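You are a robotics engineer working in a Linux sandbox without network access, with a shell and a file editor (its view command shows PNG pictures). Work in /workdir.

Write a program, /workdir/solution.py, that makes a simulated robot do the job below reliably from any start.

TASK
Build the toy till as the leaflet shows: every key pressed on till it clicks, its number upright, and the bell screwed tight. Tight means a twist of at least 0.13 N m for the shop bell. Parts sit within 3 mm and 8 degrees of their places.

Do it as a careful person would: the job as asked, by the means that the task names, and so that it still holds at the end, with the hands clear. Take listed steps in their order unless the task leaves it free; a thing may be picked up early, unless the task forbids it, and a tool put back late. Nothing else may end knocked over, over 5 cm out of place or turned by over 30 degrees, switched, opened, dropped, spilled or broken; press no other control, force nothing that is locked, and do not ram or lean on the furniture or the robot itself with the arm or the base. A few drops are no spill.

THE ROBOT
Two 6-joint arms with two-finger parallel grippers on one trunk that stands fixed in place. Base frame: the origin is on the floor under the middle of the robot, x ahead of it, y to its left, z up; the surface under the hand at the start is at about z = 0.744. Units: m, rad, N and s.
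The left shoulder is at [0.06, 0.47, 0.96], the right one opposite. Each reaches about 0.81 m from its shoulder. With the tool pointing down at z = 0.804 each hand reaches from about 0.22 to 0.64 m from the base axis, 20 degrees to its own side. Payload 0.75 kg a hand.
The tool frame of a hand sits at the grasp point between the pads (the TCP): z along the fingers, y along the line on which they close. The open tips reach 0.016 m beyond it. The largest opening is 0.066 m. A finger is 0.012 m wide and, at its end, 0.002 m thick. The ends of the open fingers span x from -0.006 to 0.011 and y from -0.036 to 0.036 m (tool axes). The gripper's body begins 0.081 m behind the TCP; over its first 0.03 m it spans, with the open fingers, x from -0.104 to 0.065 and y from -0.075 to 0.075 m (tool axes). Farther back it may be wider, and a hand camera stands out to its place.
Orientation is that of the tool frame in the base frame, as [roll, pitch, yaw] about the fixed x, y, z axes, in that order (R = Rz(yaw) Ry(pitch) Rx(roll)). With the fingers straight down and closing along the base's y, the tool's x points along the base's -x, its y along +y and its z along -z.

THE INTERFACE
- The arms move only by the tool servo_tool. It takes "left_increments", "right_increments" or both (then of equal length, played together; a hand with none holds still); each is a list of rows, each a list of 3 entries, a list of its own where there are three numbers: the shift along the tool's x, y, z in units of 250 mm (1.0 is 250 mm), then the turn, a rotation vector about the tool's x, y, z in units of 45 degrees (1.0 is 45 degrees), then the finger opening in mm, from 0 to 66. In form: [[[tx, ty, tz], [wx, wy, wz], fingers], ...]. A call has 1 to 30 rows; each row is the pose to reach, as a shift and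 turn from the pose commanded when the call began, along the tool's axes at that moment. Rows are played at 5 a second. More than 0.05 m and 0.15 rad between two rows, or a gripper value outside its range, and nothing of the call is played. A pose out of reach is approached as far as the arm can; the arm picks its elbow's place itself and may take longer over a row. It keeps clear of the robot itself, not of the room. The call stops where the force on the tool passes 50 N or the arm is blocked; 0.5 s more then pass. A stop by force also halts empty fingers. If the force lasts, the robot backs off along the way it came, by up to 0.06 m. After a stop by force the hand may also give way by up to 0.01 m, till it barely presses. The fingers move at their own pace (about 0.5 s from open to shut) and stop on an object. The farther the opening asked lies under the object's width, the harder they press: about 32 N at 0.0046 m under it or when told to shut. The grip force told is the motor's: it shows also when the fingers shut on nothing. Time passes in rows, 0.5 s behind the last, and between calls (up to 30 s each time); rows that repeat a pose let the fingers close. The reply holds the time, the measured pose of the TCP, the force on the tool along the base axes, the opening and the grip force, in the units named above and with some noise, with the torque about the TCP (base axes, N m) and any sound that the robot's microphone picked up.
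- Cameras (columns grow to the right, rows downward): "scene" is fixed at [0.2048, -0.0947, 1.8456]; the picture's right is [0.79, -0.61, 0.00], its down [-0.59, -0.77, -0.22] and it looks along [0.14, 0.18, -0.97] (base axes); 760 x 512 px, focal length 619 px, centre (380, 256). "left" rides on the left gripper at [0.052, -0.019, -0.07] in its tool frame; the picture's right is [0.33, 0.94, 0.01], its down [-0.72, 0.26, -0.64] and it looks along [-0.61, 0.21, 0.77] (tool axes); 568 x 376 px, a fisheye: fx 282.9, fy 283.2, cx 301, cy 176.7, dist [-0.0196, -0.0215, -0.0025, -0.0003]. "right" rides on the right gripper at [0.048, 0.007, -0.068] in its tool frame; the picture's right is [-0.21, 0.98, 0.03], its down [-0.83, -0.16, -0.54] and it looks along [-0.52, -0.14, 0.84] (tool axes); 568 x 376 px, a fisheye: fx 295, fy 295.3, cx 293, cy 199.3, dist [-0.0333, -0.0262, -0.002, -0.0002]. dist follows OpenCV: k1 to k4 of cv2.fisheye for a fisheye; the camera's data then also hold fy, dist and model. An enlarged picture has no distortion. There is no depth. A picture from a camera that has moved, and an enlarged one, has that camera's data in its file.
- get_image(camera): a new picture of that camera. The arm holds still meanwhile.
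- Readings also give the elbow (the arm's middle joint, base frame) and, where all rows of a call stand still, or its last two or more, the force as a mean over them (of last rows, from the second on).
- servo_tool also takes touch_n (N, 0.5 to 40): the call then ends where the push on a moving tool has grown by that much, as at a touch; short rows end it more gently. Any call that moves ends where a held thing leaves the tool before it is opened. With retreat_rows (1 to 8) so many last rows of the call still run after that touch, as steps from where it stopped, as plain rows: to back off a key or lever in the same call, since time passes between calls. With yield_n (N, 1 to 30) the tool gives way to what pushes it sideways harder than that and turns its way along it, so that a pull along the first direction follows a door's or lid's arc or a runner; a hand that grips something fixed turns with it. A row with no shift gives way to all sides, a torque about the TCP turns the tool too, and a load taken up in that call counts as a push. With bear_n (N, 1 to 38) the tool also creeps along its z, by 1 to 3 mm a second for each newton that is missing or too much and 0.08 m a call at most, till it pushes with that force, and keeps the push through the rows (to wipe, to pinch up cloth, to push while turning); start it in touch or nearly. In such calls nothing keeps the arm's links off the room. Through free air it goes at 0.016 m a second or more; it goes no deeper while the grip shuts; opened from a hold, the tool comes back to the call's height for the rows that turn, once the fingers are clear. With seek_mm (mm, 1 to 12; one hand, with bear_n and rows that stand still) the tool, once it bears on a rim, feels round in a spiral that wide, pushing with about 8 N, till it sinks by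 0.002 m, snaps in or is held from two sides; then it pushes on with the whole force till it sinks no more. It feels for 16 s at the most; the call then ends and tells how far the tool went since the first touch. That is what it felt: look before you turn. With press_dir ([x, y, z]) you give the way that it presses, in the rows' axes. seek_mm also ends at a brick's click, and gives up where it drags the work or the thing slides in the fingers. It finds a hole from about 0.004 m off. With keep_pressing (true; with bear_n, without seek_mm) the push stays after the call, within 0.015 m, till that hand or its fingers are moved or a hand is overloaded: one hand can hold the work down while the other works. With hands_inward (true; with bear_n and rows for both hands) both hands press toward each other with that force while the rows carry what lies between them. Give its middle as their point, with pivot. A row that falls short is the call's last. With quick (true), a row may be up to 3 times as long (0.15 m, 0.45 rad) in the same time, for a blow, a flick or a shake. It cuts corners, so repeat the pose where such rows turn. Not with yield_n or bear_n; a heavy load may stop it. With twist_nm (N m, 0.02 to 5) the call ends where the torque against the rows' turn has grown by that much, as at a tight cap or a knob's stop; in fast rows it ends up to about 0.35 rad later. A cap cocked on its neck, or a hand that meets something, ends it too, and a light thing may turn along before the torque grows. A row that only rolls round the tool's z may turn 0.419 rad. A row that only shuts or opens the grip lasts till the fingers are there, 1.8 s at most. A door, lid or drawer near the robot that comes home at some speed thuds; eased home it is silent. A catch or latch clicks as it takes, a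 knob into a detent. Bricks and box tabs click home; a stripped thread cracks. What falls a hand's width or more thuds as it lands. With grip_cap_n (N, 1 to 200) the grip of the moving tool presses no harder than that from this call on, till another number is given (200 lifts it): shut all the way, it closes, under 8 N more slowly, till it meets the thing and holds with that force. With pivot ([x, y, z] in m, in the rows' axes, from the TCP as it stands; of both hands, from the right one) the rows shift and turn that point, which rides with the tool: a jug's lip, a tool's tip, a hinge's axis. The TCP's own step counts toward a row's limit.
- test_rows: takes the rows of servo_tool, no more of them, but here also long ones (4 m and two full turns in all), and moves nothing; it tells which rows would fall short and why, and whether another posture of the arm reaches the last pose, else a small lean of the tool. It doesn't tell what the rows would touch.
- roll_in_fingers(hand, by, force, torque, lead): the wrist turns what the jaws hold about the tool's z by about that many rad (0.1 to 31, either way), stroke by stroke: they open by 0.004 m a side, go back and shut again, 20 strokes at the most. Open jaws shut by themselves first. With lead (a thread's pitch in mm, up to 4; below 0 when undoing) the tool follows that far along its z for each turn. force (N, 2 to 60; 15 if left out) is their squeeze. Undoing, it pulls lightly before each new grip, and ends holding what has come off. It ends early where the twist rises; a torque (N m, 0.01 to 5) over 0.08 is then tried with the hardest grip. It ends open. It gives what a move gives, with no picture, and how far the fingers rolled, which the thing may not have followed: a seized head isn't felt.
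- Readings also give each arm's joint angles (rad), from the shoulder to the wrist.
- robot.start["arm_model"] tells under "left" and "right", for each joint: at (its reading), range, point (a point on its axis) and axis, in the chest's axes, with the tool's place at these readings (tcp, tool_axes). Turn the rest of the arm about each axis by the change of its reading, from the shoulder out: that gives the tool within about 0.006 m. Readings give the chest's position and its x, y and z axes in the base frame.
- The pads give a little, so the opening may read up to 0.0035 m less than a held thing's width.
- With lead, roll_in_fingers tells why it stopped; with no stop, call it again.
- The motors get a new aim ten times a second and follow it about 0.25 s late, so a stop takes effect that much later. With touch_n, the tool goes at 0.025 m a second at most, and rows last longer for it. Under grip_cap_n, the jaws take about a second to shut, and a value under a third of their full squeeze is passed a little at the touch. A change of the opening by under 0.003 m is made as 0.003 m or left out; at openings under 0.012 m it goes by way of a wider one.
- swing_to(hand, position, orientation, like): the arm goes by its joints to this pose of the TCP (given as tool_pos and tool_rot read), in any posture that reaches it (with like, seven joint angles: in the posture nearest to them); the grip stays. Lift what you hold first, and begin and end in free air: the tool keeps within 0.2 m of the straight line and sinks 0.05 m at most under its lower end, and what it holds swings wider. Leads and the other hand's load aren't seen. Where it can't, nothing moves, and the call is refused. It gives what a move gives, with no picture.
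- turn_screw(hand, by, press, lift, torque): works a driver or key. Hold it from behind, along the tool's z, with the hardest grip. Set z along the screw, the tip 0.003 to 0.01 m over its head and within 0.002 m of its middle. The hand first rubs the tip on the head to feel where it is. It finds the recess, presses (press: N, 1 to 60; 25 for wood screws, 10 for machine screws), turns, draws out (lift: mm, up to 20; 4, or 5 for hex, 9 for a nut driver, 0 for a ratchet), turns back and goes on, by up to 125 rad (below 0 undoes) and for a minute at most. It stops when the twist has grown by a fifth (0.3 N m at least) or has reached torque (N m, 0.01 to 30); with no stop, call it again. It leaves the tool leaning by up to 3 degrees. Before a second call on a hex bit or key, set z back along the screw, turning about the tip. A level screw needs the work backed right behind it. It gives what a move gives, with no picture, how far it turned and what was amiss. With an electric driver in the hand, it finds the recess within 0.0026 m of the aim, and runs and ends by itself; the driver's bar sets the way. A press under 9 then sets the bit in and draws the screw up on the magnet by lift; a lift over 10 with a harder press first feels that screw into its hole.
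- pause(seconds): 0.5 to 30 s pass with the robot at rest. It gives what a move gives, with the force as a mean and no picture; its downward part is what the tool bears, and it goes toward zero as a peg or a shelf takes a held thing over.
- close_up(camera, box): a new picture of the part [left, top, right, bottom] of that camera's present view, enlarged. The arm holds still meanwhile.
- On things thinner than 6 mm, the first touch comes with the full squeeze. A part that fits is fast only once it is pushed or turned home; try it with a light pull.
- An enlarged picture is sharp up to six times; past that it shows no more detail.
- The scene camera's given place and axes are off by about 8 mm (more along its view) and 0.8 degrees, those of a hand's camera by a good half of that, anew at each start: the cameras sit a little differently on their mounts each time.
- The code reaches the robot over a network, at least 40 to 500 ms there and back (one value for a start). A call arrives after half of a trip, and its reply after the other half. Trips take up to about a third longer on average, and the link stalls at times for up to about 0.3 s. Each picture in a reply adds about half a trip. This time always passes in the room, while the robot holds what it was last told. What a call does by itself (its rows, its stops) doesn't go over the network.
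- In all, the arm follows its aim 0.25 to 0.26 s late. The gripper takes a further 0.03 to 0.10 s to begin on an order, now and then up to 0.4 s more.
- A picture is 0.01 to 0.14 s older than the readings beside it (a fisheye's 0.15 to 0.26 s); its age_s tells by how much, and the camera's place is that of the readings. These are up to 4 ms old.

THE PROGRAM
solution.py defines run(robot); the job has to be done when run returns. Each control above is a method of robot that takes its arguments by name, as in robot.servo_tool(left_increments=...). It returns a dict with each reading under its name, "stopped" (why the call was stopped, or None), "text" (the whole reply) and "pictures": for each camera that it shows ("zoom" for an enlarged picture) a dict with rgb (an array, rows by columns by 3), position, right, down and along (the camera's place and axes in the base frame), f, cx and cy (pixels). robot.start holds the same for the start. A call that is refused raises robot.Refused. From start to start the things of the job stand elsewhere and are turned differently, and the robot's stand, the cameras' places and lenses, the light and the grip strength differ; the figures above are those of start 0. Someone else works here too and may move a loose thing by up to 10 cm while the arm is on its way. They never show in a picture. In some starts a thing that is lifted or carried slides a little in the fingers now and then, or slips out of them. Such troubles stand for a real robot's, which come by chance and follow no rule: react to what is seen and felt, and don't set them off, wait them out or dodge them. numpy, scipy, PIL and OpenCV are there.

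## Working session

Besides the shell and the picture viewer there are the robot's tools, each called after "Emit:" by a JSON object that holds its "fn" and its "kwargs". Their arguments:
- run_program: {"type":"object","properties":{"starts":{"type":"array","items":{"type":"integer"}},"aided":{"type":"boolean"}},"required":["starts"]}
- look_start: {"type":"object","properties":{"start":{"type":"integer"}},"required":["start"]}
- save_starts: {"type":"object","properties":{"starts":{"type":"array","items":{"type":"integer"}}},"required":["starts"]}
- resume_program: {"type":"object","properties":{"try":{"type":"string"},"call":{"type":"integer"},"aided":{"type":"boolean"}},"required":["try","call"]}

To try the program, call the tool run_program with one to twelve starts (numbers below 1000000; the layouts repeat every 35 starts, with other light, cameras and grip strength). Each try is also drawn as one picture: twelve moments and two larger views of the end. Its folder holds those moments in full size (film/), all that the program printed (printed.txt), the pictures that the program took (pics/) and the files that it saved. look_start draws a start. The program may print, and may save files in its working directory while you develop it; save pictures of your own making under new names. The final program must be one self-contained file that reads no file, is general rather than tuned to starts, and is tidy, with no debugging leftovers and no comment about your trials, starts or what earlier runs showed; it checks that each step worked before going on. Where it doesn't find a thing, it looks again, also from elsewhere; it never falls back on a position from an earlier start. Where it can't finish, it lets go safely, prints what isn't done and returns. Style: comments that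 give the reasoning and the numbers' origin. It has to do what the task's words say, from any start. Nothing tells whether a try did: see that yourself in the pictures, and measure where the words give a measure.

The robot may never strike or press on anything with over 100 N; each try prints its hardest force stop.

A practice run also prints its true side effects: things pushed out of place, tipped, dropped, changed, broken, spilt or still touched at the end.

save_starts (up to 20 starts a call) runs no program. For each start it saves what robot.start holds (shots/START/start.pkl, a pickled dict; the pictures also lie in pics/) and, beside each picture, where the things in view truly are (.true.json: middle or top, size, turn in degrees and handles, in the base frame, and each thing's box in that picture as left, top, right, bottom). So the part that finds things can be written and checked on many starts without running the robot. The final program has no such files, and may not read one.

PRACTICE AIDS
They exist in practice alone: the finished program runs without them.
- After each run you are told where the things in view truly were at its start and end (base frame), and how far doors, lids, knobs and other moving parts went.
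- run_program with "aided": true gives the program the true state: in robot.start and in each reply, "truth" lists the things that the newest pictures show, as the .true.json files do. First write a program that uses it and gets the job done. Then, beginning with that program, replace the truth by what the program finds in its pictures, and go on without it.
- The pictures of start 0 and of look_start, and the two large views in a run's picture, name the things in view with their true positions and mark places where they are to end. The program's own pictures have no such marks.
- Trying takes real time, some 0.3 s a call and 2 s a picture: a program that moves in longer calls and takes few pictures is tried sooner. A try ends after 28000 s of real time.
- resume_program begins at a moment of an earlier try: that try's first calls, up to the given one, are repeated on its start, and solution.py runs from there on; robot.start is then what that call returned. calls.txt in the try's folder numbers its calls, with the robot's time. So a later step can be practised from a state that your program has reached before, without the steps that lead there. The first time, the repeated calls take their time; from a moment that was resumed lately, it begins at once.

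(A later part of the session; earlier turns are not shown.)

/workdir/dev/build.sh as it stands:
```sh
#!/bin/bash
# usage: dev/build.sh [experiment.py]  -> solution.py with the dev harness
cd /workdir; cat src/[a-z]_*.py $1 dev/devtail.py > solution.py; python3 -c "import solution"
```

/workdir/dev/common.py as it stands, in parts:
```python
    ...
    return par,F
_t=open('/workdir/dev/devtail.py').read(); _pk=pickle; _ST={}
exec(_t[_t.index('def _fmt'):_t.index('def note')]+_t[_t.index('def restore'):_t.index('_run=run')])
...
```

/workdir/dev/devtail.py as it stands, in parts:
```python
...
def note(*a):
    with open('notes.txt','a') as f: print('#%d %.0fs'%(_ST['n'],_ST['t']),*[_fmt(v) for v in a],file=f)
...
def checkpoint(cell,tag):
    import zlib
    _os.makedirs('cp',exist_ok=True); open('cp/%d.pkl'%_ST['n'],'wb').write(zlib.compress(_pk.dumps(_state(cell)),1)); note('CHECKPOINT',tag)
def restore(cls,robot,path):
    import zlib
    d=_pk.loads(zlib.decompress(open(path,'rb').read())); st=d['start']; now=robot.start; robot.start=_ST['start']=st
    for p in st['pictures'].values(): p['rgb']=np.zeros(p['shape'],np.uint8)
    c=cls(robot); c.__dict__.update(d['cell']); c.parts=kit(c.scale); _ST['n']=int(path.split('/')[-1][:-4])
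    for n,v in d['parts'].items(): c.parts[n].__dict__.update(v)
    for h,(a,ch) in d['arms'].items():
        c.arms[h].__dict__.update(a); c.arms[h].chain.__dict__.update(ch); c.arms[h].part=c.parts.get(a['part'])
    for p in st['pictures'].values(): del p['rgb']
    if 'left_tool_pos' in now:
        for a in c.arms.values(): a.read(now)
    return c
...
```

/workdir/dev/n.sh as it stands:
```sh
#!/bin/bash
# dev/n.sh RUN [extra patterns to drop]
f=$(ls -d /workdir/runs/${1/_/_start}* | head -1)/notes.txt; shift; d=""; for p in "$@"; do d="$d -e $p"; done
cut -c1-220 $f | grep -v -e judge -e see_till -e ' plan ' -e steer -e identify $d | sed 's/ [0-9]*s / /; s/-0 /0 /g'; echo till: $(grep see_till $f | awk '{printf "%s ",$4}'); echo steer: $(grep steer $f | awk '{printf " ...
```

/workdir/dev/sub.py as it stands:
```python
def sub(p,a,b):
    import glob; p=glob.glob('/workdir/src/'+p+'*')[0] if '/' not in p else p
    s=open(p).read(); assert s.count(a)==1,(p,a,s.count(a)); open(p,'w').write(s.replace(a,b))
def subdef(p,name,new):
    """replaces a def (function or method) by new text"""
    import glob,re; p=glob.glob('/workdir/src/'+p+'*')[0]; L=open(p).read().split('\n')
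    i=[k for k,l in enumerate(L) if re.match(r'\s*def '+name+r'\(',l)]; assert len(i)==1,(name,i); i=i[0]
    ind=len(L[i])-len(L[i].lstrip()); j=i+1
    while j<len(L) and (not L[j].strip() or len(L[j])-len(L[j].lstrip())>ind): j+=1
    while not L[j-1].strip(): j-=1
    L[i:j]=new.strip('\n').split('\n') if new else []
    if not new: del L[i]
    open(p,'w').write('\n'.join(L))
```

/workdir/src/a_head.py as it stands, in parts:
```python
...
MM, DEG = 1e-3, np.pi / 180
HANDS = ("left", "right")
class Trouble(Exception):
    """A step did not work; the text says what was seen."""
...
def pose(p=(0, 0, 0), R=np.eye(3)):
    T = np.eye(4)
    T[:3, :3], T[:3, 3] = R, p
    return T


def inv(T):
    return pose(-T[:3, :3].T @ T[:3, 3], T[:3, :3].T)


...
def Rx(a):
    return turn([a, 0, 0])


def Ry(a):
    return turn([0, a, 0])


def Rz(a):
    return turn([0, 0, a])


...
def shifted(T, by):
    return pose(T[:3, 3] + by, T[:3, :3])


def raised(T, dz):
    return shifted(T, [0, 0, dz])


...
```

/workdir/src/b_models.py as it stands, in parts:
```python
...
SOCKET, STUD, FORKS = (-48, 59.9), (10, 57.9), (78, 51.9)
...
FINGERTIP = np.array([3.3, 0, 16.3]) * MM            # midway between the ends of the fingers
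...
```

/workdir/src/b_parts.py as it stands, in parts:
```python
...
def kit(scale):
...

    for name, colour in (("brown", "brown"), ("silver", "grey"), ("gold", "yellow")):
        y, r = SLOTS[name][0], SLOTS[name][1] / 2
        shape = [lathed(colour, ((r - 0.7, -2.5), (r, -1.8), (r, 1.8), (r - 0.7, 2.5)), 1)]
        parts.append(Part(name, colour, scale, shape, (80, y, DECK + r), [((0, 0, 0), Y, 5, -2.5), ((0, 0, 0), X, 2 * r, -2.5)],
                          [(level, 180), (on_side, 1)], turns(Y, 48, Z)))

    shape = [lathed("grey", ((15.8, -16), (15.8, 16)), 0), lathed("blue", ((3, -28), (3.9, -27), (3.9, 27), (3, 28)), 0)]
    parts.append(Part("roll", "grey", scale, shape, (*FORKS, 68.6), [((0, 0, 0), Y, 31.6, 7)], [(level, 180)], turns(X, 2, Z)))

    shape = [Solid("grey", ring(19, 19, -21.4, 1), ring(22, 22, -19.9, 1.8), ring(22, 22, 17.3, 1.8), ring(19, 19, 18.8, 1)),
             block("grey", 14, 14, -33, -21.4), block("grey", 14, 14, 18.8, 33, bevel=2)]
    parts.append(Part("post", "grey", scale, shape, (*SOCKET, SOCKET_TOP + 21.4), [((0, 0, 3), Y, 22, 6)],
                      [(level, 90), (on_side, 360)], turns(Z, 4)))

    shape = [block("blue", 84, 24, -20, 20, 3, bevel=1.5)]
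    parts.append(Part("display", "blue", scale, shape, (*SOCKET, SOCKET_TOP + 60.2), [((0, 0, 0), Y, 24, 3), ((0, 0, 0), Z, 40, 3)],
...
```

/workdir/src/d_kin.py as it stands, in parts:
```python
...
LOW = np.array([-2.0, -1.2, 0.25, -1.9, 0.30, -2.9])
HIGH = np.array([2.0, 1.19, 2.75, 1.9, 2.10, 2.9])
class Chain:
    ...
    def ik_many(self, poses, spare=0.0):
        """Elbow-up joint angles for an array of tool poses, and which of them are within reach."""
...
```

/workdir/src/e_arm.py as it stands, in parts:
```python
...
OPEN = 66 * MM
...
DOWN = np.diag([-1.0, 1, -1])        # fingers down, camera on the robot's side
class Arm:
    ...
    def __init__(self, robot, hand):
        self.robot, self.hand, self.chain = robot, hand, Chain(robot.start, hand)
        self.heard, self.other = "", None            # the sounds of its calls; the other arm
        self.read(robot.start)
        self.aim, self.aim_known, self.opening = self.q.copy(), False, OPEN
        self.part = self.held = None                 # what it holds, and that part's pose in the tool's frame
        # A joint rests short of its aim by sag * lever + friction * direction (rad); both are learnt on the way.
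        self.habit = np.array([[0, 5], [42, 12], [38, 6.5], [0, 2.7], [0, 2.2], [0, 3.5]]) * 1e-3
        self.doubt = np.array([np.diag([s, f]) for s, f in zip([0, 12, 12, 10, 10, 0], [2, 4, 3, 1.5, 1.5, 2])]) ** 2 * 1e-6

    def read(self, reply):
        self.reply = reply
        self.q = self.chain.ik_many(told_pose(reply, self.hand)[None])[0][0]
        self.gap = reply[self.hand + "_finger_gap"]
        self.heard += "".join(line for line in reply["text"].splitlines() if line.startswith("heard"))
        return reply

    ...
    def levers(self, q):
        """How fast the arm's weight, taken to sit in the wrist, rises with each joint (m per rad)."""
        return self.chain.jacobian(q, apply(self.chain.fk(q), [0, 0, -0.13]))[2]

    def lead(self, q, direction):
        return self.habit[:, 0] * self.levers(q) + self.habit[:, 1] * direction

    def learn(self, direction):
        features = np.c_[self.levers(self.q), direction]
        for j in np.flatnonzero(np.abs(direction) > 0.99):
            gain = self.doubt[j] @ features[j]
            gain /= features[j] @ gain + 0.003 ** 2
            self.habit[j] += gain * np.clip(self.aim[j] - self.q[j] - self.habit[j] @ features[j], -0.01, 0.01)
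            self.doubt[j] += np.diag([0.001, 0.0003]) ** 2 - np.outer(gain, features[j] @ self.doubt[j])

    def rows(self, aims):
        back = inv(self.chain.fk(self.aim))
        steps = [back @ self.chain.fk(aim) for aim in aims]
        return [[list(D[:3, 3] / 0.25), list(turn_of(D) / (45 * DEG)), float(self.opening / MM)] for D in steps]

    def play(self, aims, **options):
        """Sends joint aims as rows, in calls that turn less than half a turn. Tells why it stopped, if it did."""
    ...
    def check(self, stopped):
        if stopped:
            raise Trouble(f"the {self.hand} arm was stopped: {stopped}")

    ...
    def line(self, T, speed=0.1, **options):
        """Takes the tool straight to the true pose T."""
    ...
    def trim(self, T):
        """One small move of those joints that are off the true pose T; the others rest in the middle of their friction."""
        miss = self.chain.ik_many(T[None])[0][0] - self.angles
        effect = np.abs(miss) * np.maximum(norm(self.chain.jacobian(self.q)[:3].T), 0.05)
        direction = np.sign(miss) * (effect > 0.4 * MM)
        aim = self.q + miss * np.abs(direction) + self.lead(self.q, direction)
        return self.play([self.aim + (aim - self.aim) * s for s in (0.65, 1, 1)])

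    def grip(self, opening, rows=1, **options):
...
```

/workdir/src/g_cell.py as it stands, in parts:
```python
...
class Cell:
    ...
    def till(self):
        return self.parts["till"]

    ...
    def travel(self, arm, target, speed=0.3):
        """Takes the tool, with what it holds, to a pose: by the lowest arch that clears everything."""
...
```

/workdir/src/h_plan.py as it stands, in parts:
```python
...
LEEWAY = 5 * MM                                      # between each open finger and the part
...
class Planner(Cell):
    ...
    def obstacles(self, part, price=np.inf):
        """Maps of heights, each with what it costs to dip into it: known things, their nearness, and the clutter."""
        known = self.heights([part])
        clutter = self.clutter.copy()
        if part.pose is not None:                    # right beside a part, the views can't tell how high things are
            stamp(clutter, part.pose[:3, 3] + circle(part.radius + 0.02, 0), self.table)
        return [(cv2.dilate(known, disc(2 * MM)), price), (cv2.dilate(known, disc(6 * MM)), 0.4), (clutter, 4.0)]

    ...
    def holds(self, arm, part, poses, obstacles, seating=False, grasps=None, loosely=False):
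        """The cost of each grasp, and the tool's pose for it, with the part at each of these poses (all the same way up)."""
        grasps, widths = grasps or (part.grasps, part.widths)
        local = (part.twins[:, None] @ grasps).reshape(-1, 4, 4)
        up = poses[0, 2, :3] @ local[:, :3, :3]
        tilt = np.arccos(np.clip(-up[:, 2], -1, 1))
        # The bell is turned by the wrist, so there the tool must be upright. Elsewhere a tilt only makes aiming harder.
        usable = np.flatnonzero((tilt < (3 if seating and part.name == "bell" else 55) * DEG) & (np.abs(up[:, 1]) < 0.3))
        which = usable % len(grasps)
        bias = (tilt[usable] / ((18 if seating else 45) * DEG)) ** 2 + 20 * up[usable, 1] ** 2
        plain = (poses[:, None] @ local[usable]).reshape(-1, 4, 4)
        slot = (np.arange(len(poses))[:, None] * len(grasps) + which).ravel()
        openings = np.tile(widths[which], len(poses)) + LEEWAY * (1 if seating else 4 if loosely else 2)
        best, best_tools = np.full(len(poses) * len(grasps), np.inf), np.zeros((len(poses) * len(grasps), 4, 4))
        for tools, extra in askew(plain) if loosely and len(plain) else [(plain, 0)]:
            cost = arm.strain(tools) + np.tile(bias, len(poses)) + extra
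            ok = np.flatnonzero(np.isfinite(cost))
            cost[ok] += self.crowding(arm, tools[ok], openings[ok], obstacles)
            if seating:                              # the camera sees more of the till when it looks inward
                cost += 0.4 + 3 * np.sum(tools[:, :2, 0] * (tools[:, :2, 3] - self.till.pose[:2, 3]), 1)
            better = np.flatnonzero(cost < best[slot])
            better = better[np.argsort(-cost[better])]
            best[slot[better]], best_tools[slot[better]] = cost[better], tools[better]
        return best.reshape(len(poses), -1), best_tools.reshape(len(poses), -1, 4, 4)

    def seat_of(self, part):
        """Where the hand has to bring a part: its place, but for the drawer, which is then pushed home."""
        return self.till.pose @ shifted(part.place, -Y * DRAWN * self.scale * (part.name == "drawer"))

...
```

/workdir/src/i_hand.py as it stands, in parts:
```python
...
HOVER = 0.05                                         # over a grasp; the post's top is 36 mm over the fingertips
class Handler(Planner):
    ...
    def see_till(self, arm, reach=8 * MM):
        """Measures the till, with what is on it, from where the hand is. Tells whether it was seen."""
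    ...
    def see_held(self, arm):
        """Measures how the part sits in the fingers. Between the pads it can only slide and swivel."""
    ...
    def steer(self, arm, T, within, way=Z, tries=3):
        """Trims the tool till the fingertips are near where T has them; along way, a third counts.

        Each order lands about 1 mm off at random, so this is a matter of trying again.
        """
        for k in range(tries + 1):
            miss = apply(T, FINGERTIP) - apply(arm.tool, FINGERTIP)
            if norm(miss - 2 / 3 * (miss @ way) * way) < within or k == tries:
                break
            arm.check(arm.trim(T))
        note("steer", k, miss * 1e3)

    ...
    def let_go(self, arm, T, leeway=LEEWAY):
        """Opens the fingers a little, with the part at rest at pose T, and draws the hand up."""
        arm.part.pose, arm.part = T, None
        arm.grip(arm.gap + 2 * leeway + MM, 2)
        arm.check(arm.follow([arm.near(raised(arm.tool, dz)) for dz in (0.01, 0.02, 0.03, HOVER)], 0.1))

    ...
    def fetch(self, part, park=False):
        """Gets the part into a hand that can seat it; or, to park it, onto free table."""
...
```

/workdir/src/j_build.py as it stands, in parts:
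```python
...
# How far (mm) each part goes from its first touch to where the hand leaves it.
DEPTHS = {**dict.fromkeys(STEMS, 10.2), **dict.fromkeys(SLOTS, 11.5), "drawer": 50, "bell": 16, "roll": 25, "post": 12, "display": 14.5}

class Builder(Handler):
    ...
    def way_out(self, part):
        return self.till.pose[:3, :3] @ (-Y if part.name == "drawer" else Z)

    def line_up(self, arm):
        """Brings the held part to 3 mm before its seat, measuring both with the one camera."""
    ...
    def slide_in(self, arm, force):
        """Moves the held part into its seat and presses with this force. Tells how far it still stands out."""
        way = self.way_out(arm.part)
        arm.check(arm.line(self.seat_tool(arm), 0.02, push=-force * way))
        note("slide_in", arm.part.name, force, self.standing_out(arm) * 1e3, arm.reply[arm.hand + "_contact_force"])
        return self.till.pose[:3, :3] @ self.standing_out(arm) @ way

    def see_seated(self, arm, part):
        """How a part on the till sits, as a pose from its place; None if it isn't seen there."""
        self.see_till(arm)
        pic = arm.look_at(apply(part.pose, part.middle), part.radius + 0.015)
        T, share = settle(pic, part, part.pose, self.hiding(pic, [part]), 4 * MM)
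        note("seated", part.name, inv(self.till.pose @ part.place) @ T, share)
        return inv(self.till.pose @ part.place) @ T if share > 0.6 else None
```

```bash
cd /workdir && python3 - <<'E'
exec(open('dev/sub.py').read())
sub('e_arm','''        # A joint rests short of its aim by sag * lever + friction * direction (rad); both are learnt on the way.
        self.habit = np.array([[0, 5], [42, 12], [38, 6.5], [0, 2.7], [0, 2.2], [0, 3.5]]) * 1e-3
        self.doubt = np.array([np.diag([s, f]) for s, f in zip([0, 12, 12, 10, 10, 0], [2, 4, 3, 1.5, 1.5, 2])]) ** 2 * 1e-6''',
'''        # A joint rests short of its aim by sag * lever + friction * direction + drift (rad); all are learnt on the way.
        self.habit = np.array([[0, 5, 0], [42, 12, 0], [38, 6.5, 0], [0, 2.7, 0], [0, 2.2, 0], [0, 3.5, 0]]) * 1e-3
        self.doubt = np.array([np.diag([s, f, 0]) for s, f in zip([0, 12, 12, 10, 10, 0], [2, 4, 3, 1.5, 1.5, 2])]) ** 2 * 1e-6''')
sub('e_arm','''self.habit[:, 1] * direction
''','''self.habit[:, 1] * direction + self.habit[:, 2]
''')
subdef('e_arm','learn','''
    def learn(self, direction):
        """One step of a Kalman filter for each joint that has moved freely in a known direction."""
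        features = np.c_[self.levers(self.q), direction, np.ones(6)]
        fading = np.array([1, 1, 0.85])
        for j in np.flatnonzero(np.abs(direction) > 0.99):
            self.habit[j] *= fading
            self.doubt[j] = self.doubt[j] * np.outer(fading, fading) + np.diag([0.0003, 0.0002, 0.0016]) ** 2
            gain = self.doubt[j] @ features[j]
            gain /= features[j] @ gain + 0.003 ** 2
            self.habit[j] += gain * np.clip(self.aim[j] - self.q[j] - self.habit[j] @ features[j], -0.012, 0.012)
            self.doubt[j] -= np.outer(gain, features[j] @ self.doubt[j])
''')
sub('e_arm','''        return self.play([self.aim + (aim - self.aim) * s for s in (0.65, 1, 1)])
''','''        self.check(self.play([self.aim + (aim - self.aim) * s for s in (0.65, 1, 1)]))
        self.learn(direction)
''')
sub('i_hand','arm.check(arm.trim(T))','arm.trim(T)')
subdef('e_arm','strain','''
    def strain(self, poses, spare):
        """How ill each tool pose suits the arm: 0 is easy; infinite where it, or 4 cm over it, is out of reach."""
        q, ok = self.chain.ik_many(poses, spare)
        above = poses.copy()
        above[:, 2, 3] += 0.04
        ok &= self.chain.ik_many(above, spare - 2 * MM)[1]
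        straightness = (0.48 / np.maximum(q[:, 2] - self.chain.crank, 0.1)) ** 4          # a stretched arm aims badly
        return np.where(ok, np.sum(((2 * q - LOW - HIGH) / (HIGH - LOW)) ** 6, 1) * 0.5 + 0.02 * q[:, 5] ** 2 + straightness, np.inf)
''')
sub('h_plan','''        grasps, widths = grasps or (part.grasps, part.widths)
''','''        spare = -MM if grasps else 6 * MM             # a plan leaves room for the part to sit a little otherwise
        grasps, widths = grasps or (part.grasps, part.widths)
''')
sub('h_plan','arm.strain(tools) +','arm.strain(tools, spare) * (1 + seating) +')
sub('h_plan','(18 if seating else 45)','(24 if seating else 45)')
sub('b_parts','(*FORKS, 68.6)','(*FORKS, 70.6)')
sub('j_build','"post": 12, "display": 14.5','"post": 13, "display": 15.5')
sub('/workdir/dev/devtail.py',"""c.arms[h].part=c.parts.get(a['part'])
""","""c.arms[h].part=c.parts.get(a['part'])
        if a['habit'].shape[1]==2: c.arms[h].habit=np.pad(a['habit'],((0,0),(0,1))); c.arms[h].doubt=np.pad(a['doubt'],((0,0),(0,1),(0,1)))
""")
E
cat >> src/j_build.py <<'E'

    def enter(self, arm):
        """Gets the held part at least half way into its seat; where it lands on the rim, aims again."""
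        depth = DEPTHS[arm.part.name] * MM * self.scale
        for _ in range(6):
            self.line_up(arm)
            if self.slide_in(arm, 2) < depth / 2:
                return
            arm.check(arm.line(shifted(arm.tool, 0.015 * self.way_out(arm.part)), 0.05))
        raise Trouble(f"the {arm.part} doesn't go into its seat")

    def poke(self, part, point, poses):
        """The arm, and its tool's pose in the part's frame, that best has shut fingertips at a point of the part."""
        turned = [Rx(a * DEG) @ Ry(b * DEG) @ Rz(c * 90 * DEG) @ DOWN for a in range(-24, 33, 8) for b in range(-24, 25, 8) for c in range(4)]
        tools = np.array([pose(np.array(point) * MM * self.scale - R @ FINGERTIP, R) for R in turned])
        costs = np.array([self.holds(arm, part, np.array(poses), self.obstacles(part), True, (tools, np.full(len(tools), -LEEWAY)))[0].sum(0)
                          for arm in self.arms.values()])
        k, best = np.unravel_index(costs.argmin(), costs.shape)
        note("poke", HANDS[k], costs.min(), tools[best])
        if np.isinf(costs.min()):
            raise Trouble(f"no hand reaches the {part}")
        return self.arms[HANDS[k]], tools[best]

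    def push_drawer(self):
        drawer = self.parts["drawer"]
        arm, tool = self.poke(drawer, (0, -82, 12), [drawer.pose, self.till.pose @ drawer.place])
        arm.opening = 0
        self.travel(arm, raised(shifted(drawer.pose @ tool, 0.012 * self.way_out(drawer)), 0.04))
        self.see_till(arm)
        arm.check(arm.line(shifted(drawer.pose @ tool, 0.012 * self.way_out(drawer)), 0.08))
        arm.check(arm.line(shifted(self.till.pose @ drawer.place @ tool, -6 * MM * self.way_out(drawer)), 0.03, learn=False))
        note("pushed", arm.reply[arm.hand + "_contact_force"])
        arm.check(arm.line(shifted(arm.tool, 0.012 * self.way_out(drawer)), 0.05))
        arm.opening = OPEN
        self.travel(arm, raised(arm.tool, HOVER))
        drawer.pose = self.till.pose @ drawer.place
        self.see_seated(arm, drawer)
E
cat > /tmp/x.py <<'E'


def run(robot):
    c = restore(Builder, robot, '/workdir/runs/011_start44/cp/217.pkl')
    for a in c.arms.values(): a.aim_known=False
    for name in ('drawer','total','post','display'):
        part=c.parts[name]
        arm=c.fetch(part); checkpoint(c,'held '+name)
        c.enter(arm)
        for f in (8,14) if name!='drawer' else (): c.slide_in(arm,f)
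        c.see_till(arm); c.see_held(arm); note('after',inv(c.seat_of(part))@arm.tool@arm.held)
        c.let_go(arm,arm.tool@arm.held,3*MM); part.done=True
        c.see_seated(arm,part)
        if name=='drawer': checkpoint(c,'drawn'); c.push_drawer()
        checkpoint(c,'done '+name)
E
dev/build.sh /tmp/x.py
```

```text
(no output)
```

Emit:
{"fn": "resume_program", "kwargs": {"try": "011_start44", "call": 217}}

```text
start 44: the program ran to its end; ended at 306 s after 55 calls; force stops 0; side effects: till total is still touched; picture: runs/019_start44/film.png
truly, at the start (base frame, m): till body middle [0.515, -0.024, 0.787], turned -77.0 degrees; cash insert middle [0.552, 0.22, 0.764], turned -134.0 degrees; display post middle [0.704, -0.167, 0.781], turned -95.0 degrees; price display middle [0.382, -0.33, 0.767], turned -68.0 degrees; paper roll middle [0.56, -0.491, 0.763], turned -84.0 degrees; gold play coin middle [0.448, -0.229, 0.768], turned 103.0 degrees; silver play coin middle [0.47, -0.321, 0.766], turned 103.0 degrees; brown play coin middle [0.459, -0.276, 0.764], turned 103.0 degrees; number five key middle [0.308, 0.22, 0.755], turned -26.0 degrees; number seven key middle [0.368, 0.328, 0.755], turned 50.0 degrees; number two key middle [0.385, 0.282, 0.755], turned -103.0 degrees; number nine key middle [0.338, 0.066, 0.755], turned -158.0 degrees; number one key middle [0.291, 0.357, 0.755], turned 6.0 degrees; number zero key middle [0.331, 0.127, 0.755], turned 173.0 degrees; number eight key middle [0.566, 0.43, 0.755], turned 167.0 degrees; number three key middle [0.369, -0.017, 0.755], turned -149.0 degrees
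truly, at the end (base frame, m): till body middle [0.506, -0.035, 0.787], turned -91.0 degrees; cash insert middle [0.352, -0.018, 0.764], turned -94.0 degrees; display post middle [0.704, -0.167, 0.781], turned -95.0 degrees; price display middle [0.382, -0.33, 0.767], turned -68.0 degrees; paper roll middle [0.56, -0.491, 0.763], turned -84.0 degrees; gold play coin middle [0.448, -0.229, 0.768], turned 103.0 degrees; silver play coin middle [0.47, -0.321, 0.766], turned 103.0 degrees; brown play coin middle [0.459, -0.276, 0.764], turned 103.0 degrees; number five key middle [0.308, 0.22, 0.755], turned -26.0 degrees; number seven key middle [0.368, 0.328, 0.755], turned 50.0 degrees; number two key middle [0.385, 0.282, 0.755], turned -103.0 degrees; number nine key middle [0.375, 0.114, 0.755], turned -89.0 degrees; number one key middle [0.291, 0.357, 0.755], turned 6.0 degrees; number zero key middle [0.331, 0.127, 0.755], turned 173.0 degrees; number eight key middle [0.566, 0.43, 0.755], turned 167.0 degrees; number three key middle [0.364, -0.231, 0.755], turned -149.0 degrees
EXC 
    raise Trouble("the till is not where it was")
<run_path>.Trouble: the till is not where it was

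real 70 s, cpu 2 s
```

```bash
cd /workdir && dev/n.sh 019_44
```

```text
#224 see_again drawer 0.9 True [-0.44 1.6 0.49 4.1 13.4 1.7]
#227 grip drawer 3.6 4 33
#229 see_held drawer 0.89 3.6 [-0.2 -0.45 1.6 -4.3 3 -1.9]
#229 CHECKPOINT held drawer
#231   REPLY servo_tool [left hand out of reach, approached as far as the arm can: row 4 (row 4: the arm would meet the robot's body; short by 0.004 m and 0.0 rad)]
#233 see_held drawer 0.51 3.6 [1 -0.79 -3.1 -20.9 -177 -11.2]
#240 slide_in drawer 2 [-2.7 1.4 2.3] [-2.4 5.5 0.4]
#242 see_held drawer 0.64 3.6 [2.4 -1.7 -5.6 -20.1 -193 -5]
#242 after <1.2 1.3 18.6 y0.4 t10.7>
#246 seated drawer <0.6 -66.0 17.2 y-1.7 t10.6> 0.56
#246 CHECKPOINT drawn
#246 poke right 0.87 <2.3 -85.8 28.2 y90.0 t172.0>
#253 pushed [-7 -5.5 9.1]
#257 seated drawer <0.2 -4.3 0.1 y3.5 t0.0> 0.11
#257 CHECKPOINT done drawer
#262 see_again total 0.87 True [-0.96 -2.1 1.3 3.7 2.2 -4.7]
#268 grip total 55.2 57.4 33
#270 see_held total 0.92 55.2 [-0.22 0.13 -0.79 -7.5 -7.1 -1.5]
#270 CHECKPOINT held total
#272 Traceback (most recent call last):
  File "solution.py", line 1722, in run
    try: _run(_Rec(robot))
         ~~~~^^^^^^^^^^^^^
  File "solution.py", line 1655, in run
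    c.enter(arm)
    ~~~~~~~^^^^^
  File "solution.py", line 1615, in enter
    self.line_up(arm)
    ~~~~~~~~~~~~^^^^^
  File "solution.py", line 1590, in line_up
    raise Trouble("the till is not where it was")
<run_path>.Trouble: the till is not where it was

till: 0.89 0.88 0.41 0.48 0.2 0.1 0.23
steer: 043
```

```bash
cd /workdir && ls -la . src dev && wc -l src/*.py
```

```text
.:
total 140
drwxr-xr-x  9 agent agent  4096 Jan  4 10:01 .
drwxr-xr-x 22 root  root   4096 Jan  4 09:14 ..
drwxr-xr-x  2 agent agent  4096 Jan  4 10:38 dev
drwxr-xr-x  3 agent agent  4096 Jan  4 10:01 old
drwxr-xr-x  2 agent agent  4096 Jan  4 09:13 pics
drwxr-xr-x 28 agent agent  4096 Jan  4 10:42 runs
drwxr-xr-x 37 agent agent  4096 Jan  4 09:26 shots
-rw-r--r--  1 agent agent 95121 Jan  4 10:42 solution.py
drwxr-xr-x  2 agent agent  4096 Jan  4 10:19 src
drwxr-xr-x  3 agent agent  4096 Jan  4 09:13 start0

dev:
total 452
drwxr-xr-x 2 agent agent   4096 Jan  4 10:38 .
drwxr-xr-x 9 agent agent   4096 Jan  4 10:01 ..
-rw-r--r-- 1 agent agent   2432 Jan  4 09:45 ba.py
-rw-r--r-- 1 agent agent   4562 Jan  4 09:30 base0.py
-rwxr-xr-x 1 agent agent    181 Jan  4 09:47 build.sh
-rw-r--r-- 1 agent agent   5004 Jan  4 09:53 cal.pkl
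-rw-r--r-- 1 agent agent   2215 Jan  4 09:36 cal.py
-rw-r--r-- 1 agent agent   3858 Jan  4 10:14 common.py
-rw-r--r-- 1 agent agent   4089 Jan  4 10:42 devtail.py
-rw-r--r-- 1 agent agent   2438 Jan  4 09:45 fit_fing.py
-rw-r--r-- 1 agent agent   2929 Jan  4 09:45 fit_parts.py
-rw-r--r-- 1 agent agent   2441 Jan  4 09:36 fit_till.py
-rw-r--r-- 1 agent agent    630 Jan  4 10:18 forces.py
-rw-r--r-- 1 agent agent   1082 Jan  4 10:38 joints.py
-rw-r--r-- 1 agent agent   1194 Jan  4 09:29 kin0.py
-rw-r--r-- 1 agent agent    393 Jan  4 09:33 ld.py
-rw-r--r-- 1 agent agent    565 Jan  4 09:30 mont.py
-rwxr-xr-x 1 agent agent    393 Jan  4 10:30 n.sh
-rw-r--r-- 1 agent agent    890 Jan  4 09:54 ortho.py
-rw-r--r-- 1 agent agent   1033 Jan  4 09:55 show.py
-rw-r--r-- 1 agent agent    743 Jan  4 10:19 sub.py
-rw-r--r-- 1 agent agent   1456 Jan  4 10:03 t_find.py
-rw-r--r-- 1 agent agent 363793 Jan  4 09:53 tillobs.pkl

src:
total 124
drwxr-xr-x 2 agent agent  4096 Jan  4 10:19 .
drwxr-xr-x 9 agent agent  4096 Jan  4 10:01 ..
-rw-r--r-- 1 agent agent  1600 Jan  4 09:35 a_head.py
-rw-r--r-- 1 agent agent  5549 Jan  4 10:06 b_models.py
-rw-r--r-- 1 agent agent  7185 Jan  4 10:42 b_parts.py
-rw-r--r-- 1 agent agent  9377 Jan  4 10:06 c_vision.py
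-rw-r--r-- 1 agent agent  5546 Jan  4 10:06 d_kin.py
-rw-r--r-- 1 agent agent 10303 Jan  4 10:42 e_arm.py
-rw-r--r-- 1 agent agent 14139 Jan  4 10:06 f_find.py
-rw-r--r-- 1 agent agent 12662 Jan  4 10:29 g_cell.py
-rw-r--r-- 1 agent agent 11122 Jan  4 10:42 h_plan.py
-rw-r--r-- 1 agent agent  8367 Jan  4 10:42 i_hand.py
-rw-r--r-- 1 agent agent  4532 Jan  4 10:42 j_build.py
   86 src/a_head.py
   95 src/b_models.py
  117 src/b_parts.py
  185 src/c_vision.py
  107 src/d_kin.py
  186 src/e_arm.py
  246 src/f_find.py
  219 src/g_cell.py
  160 src/h_plan.py
  161 src/i_hand.py
   84 src/j_build.py
 1646 total
```

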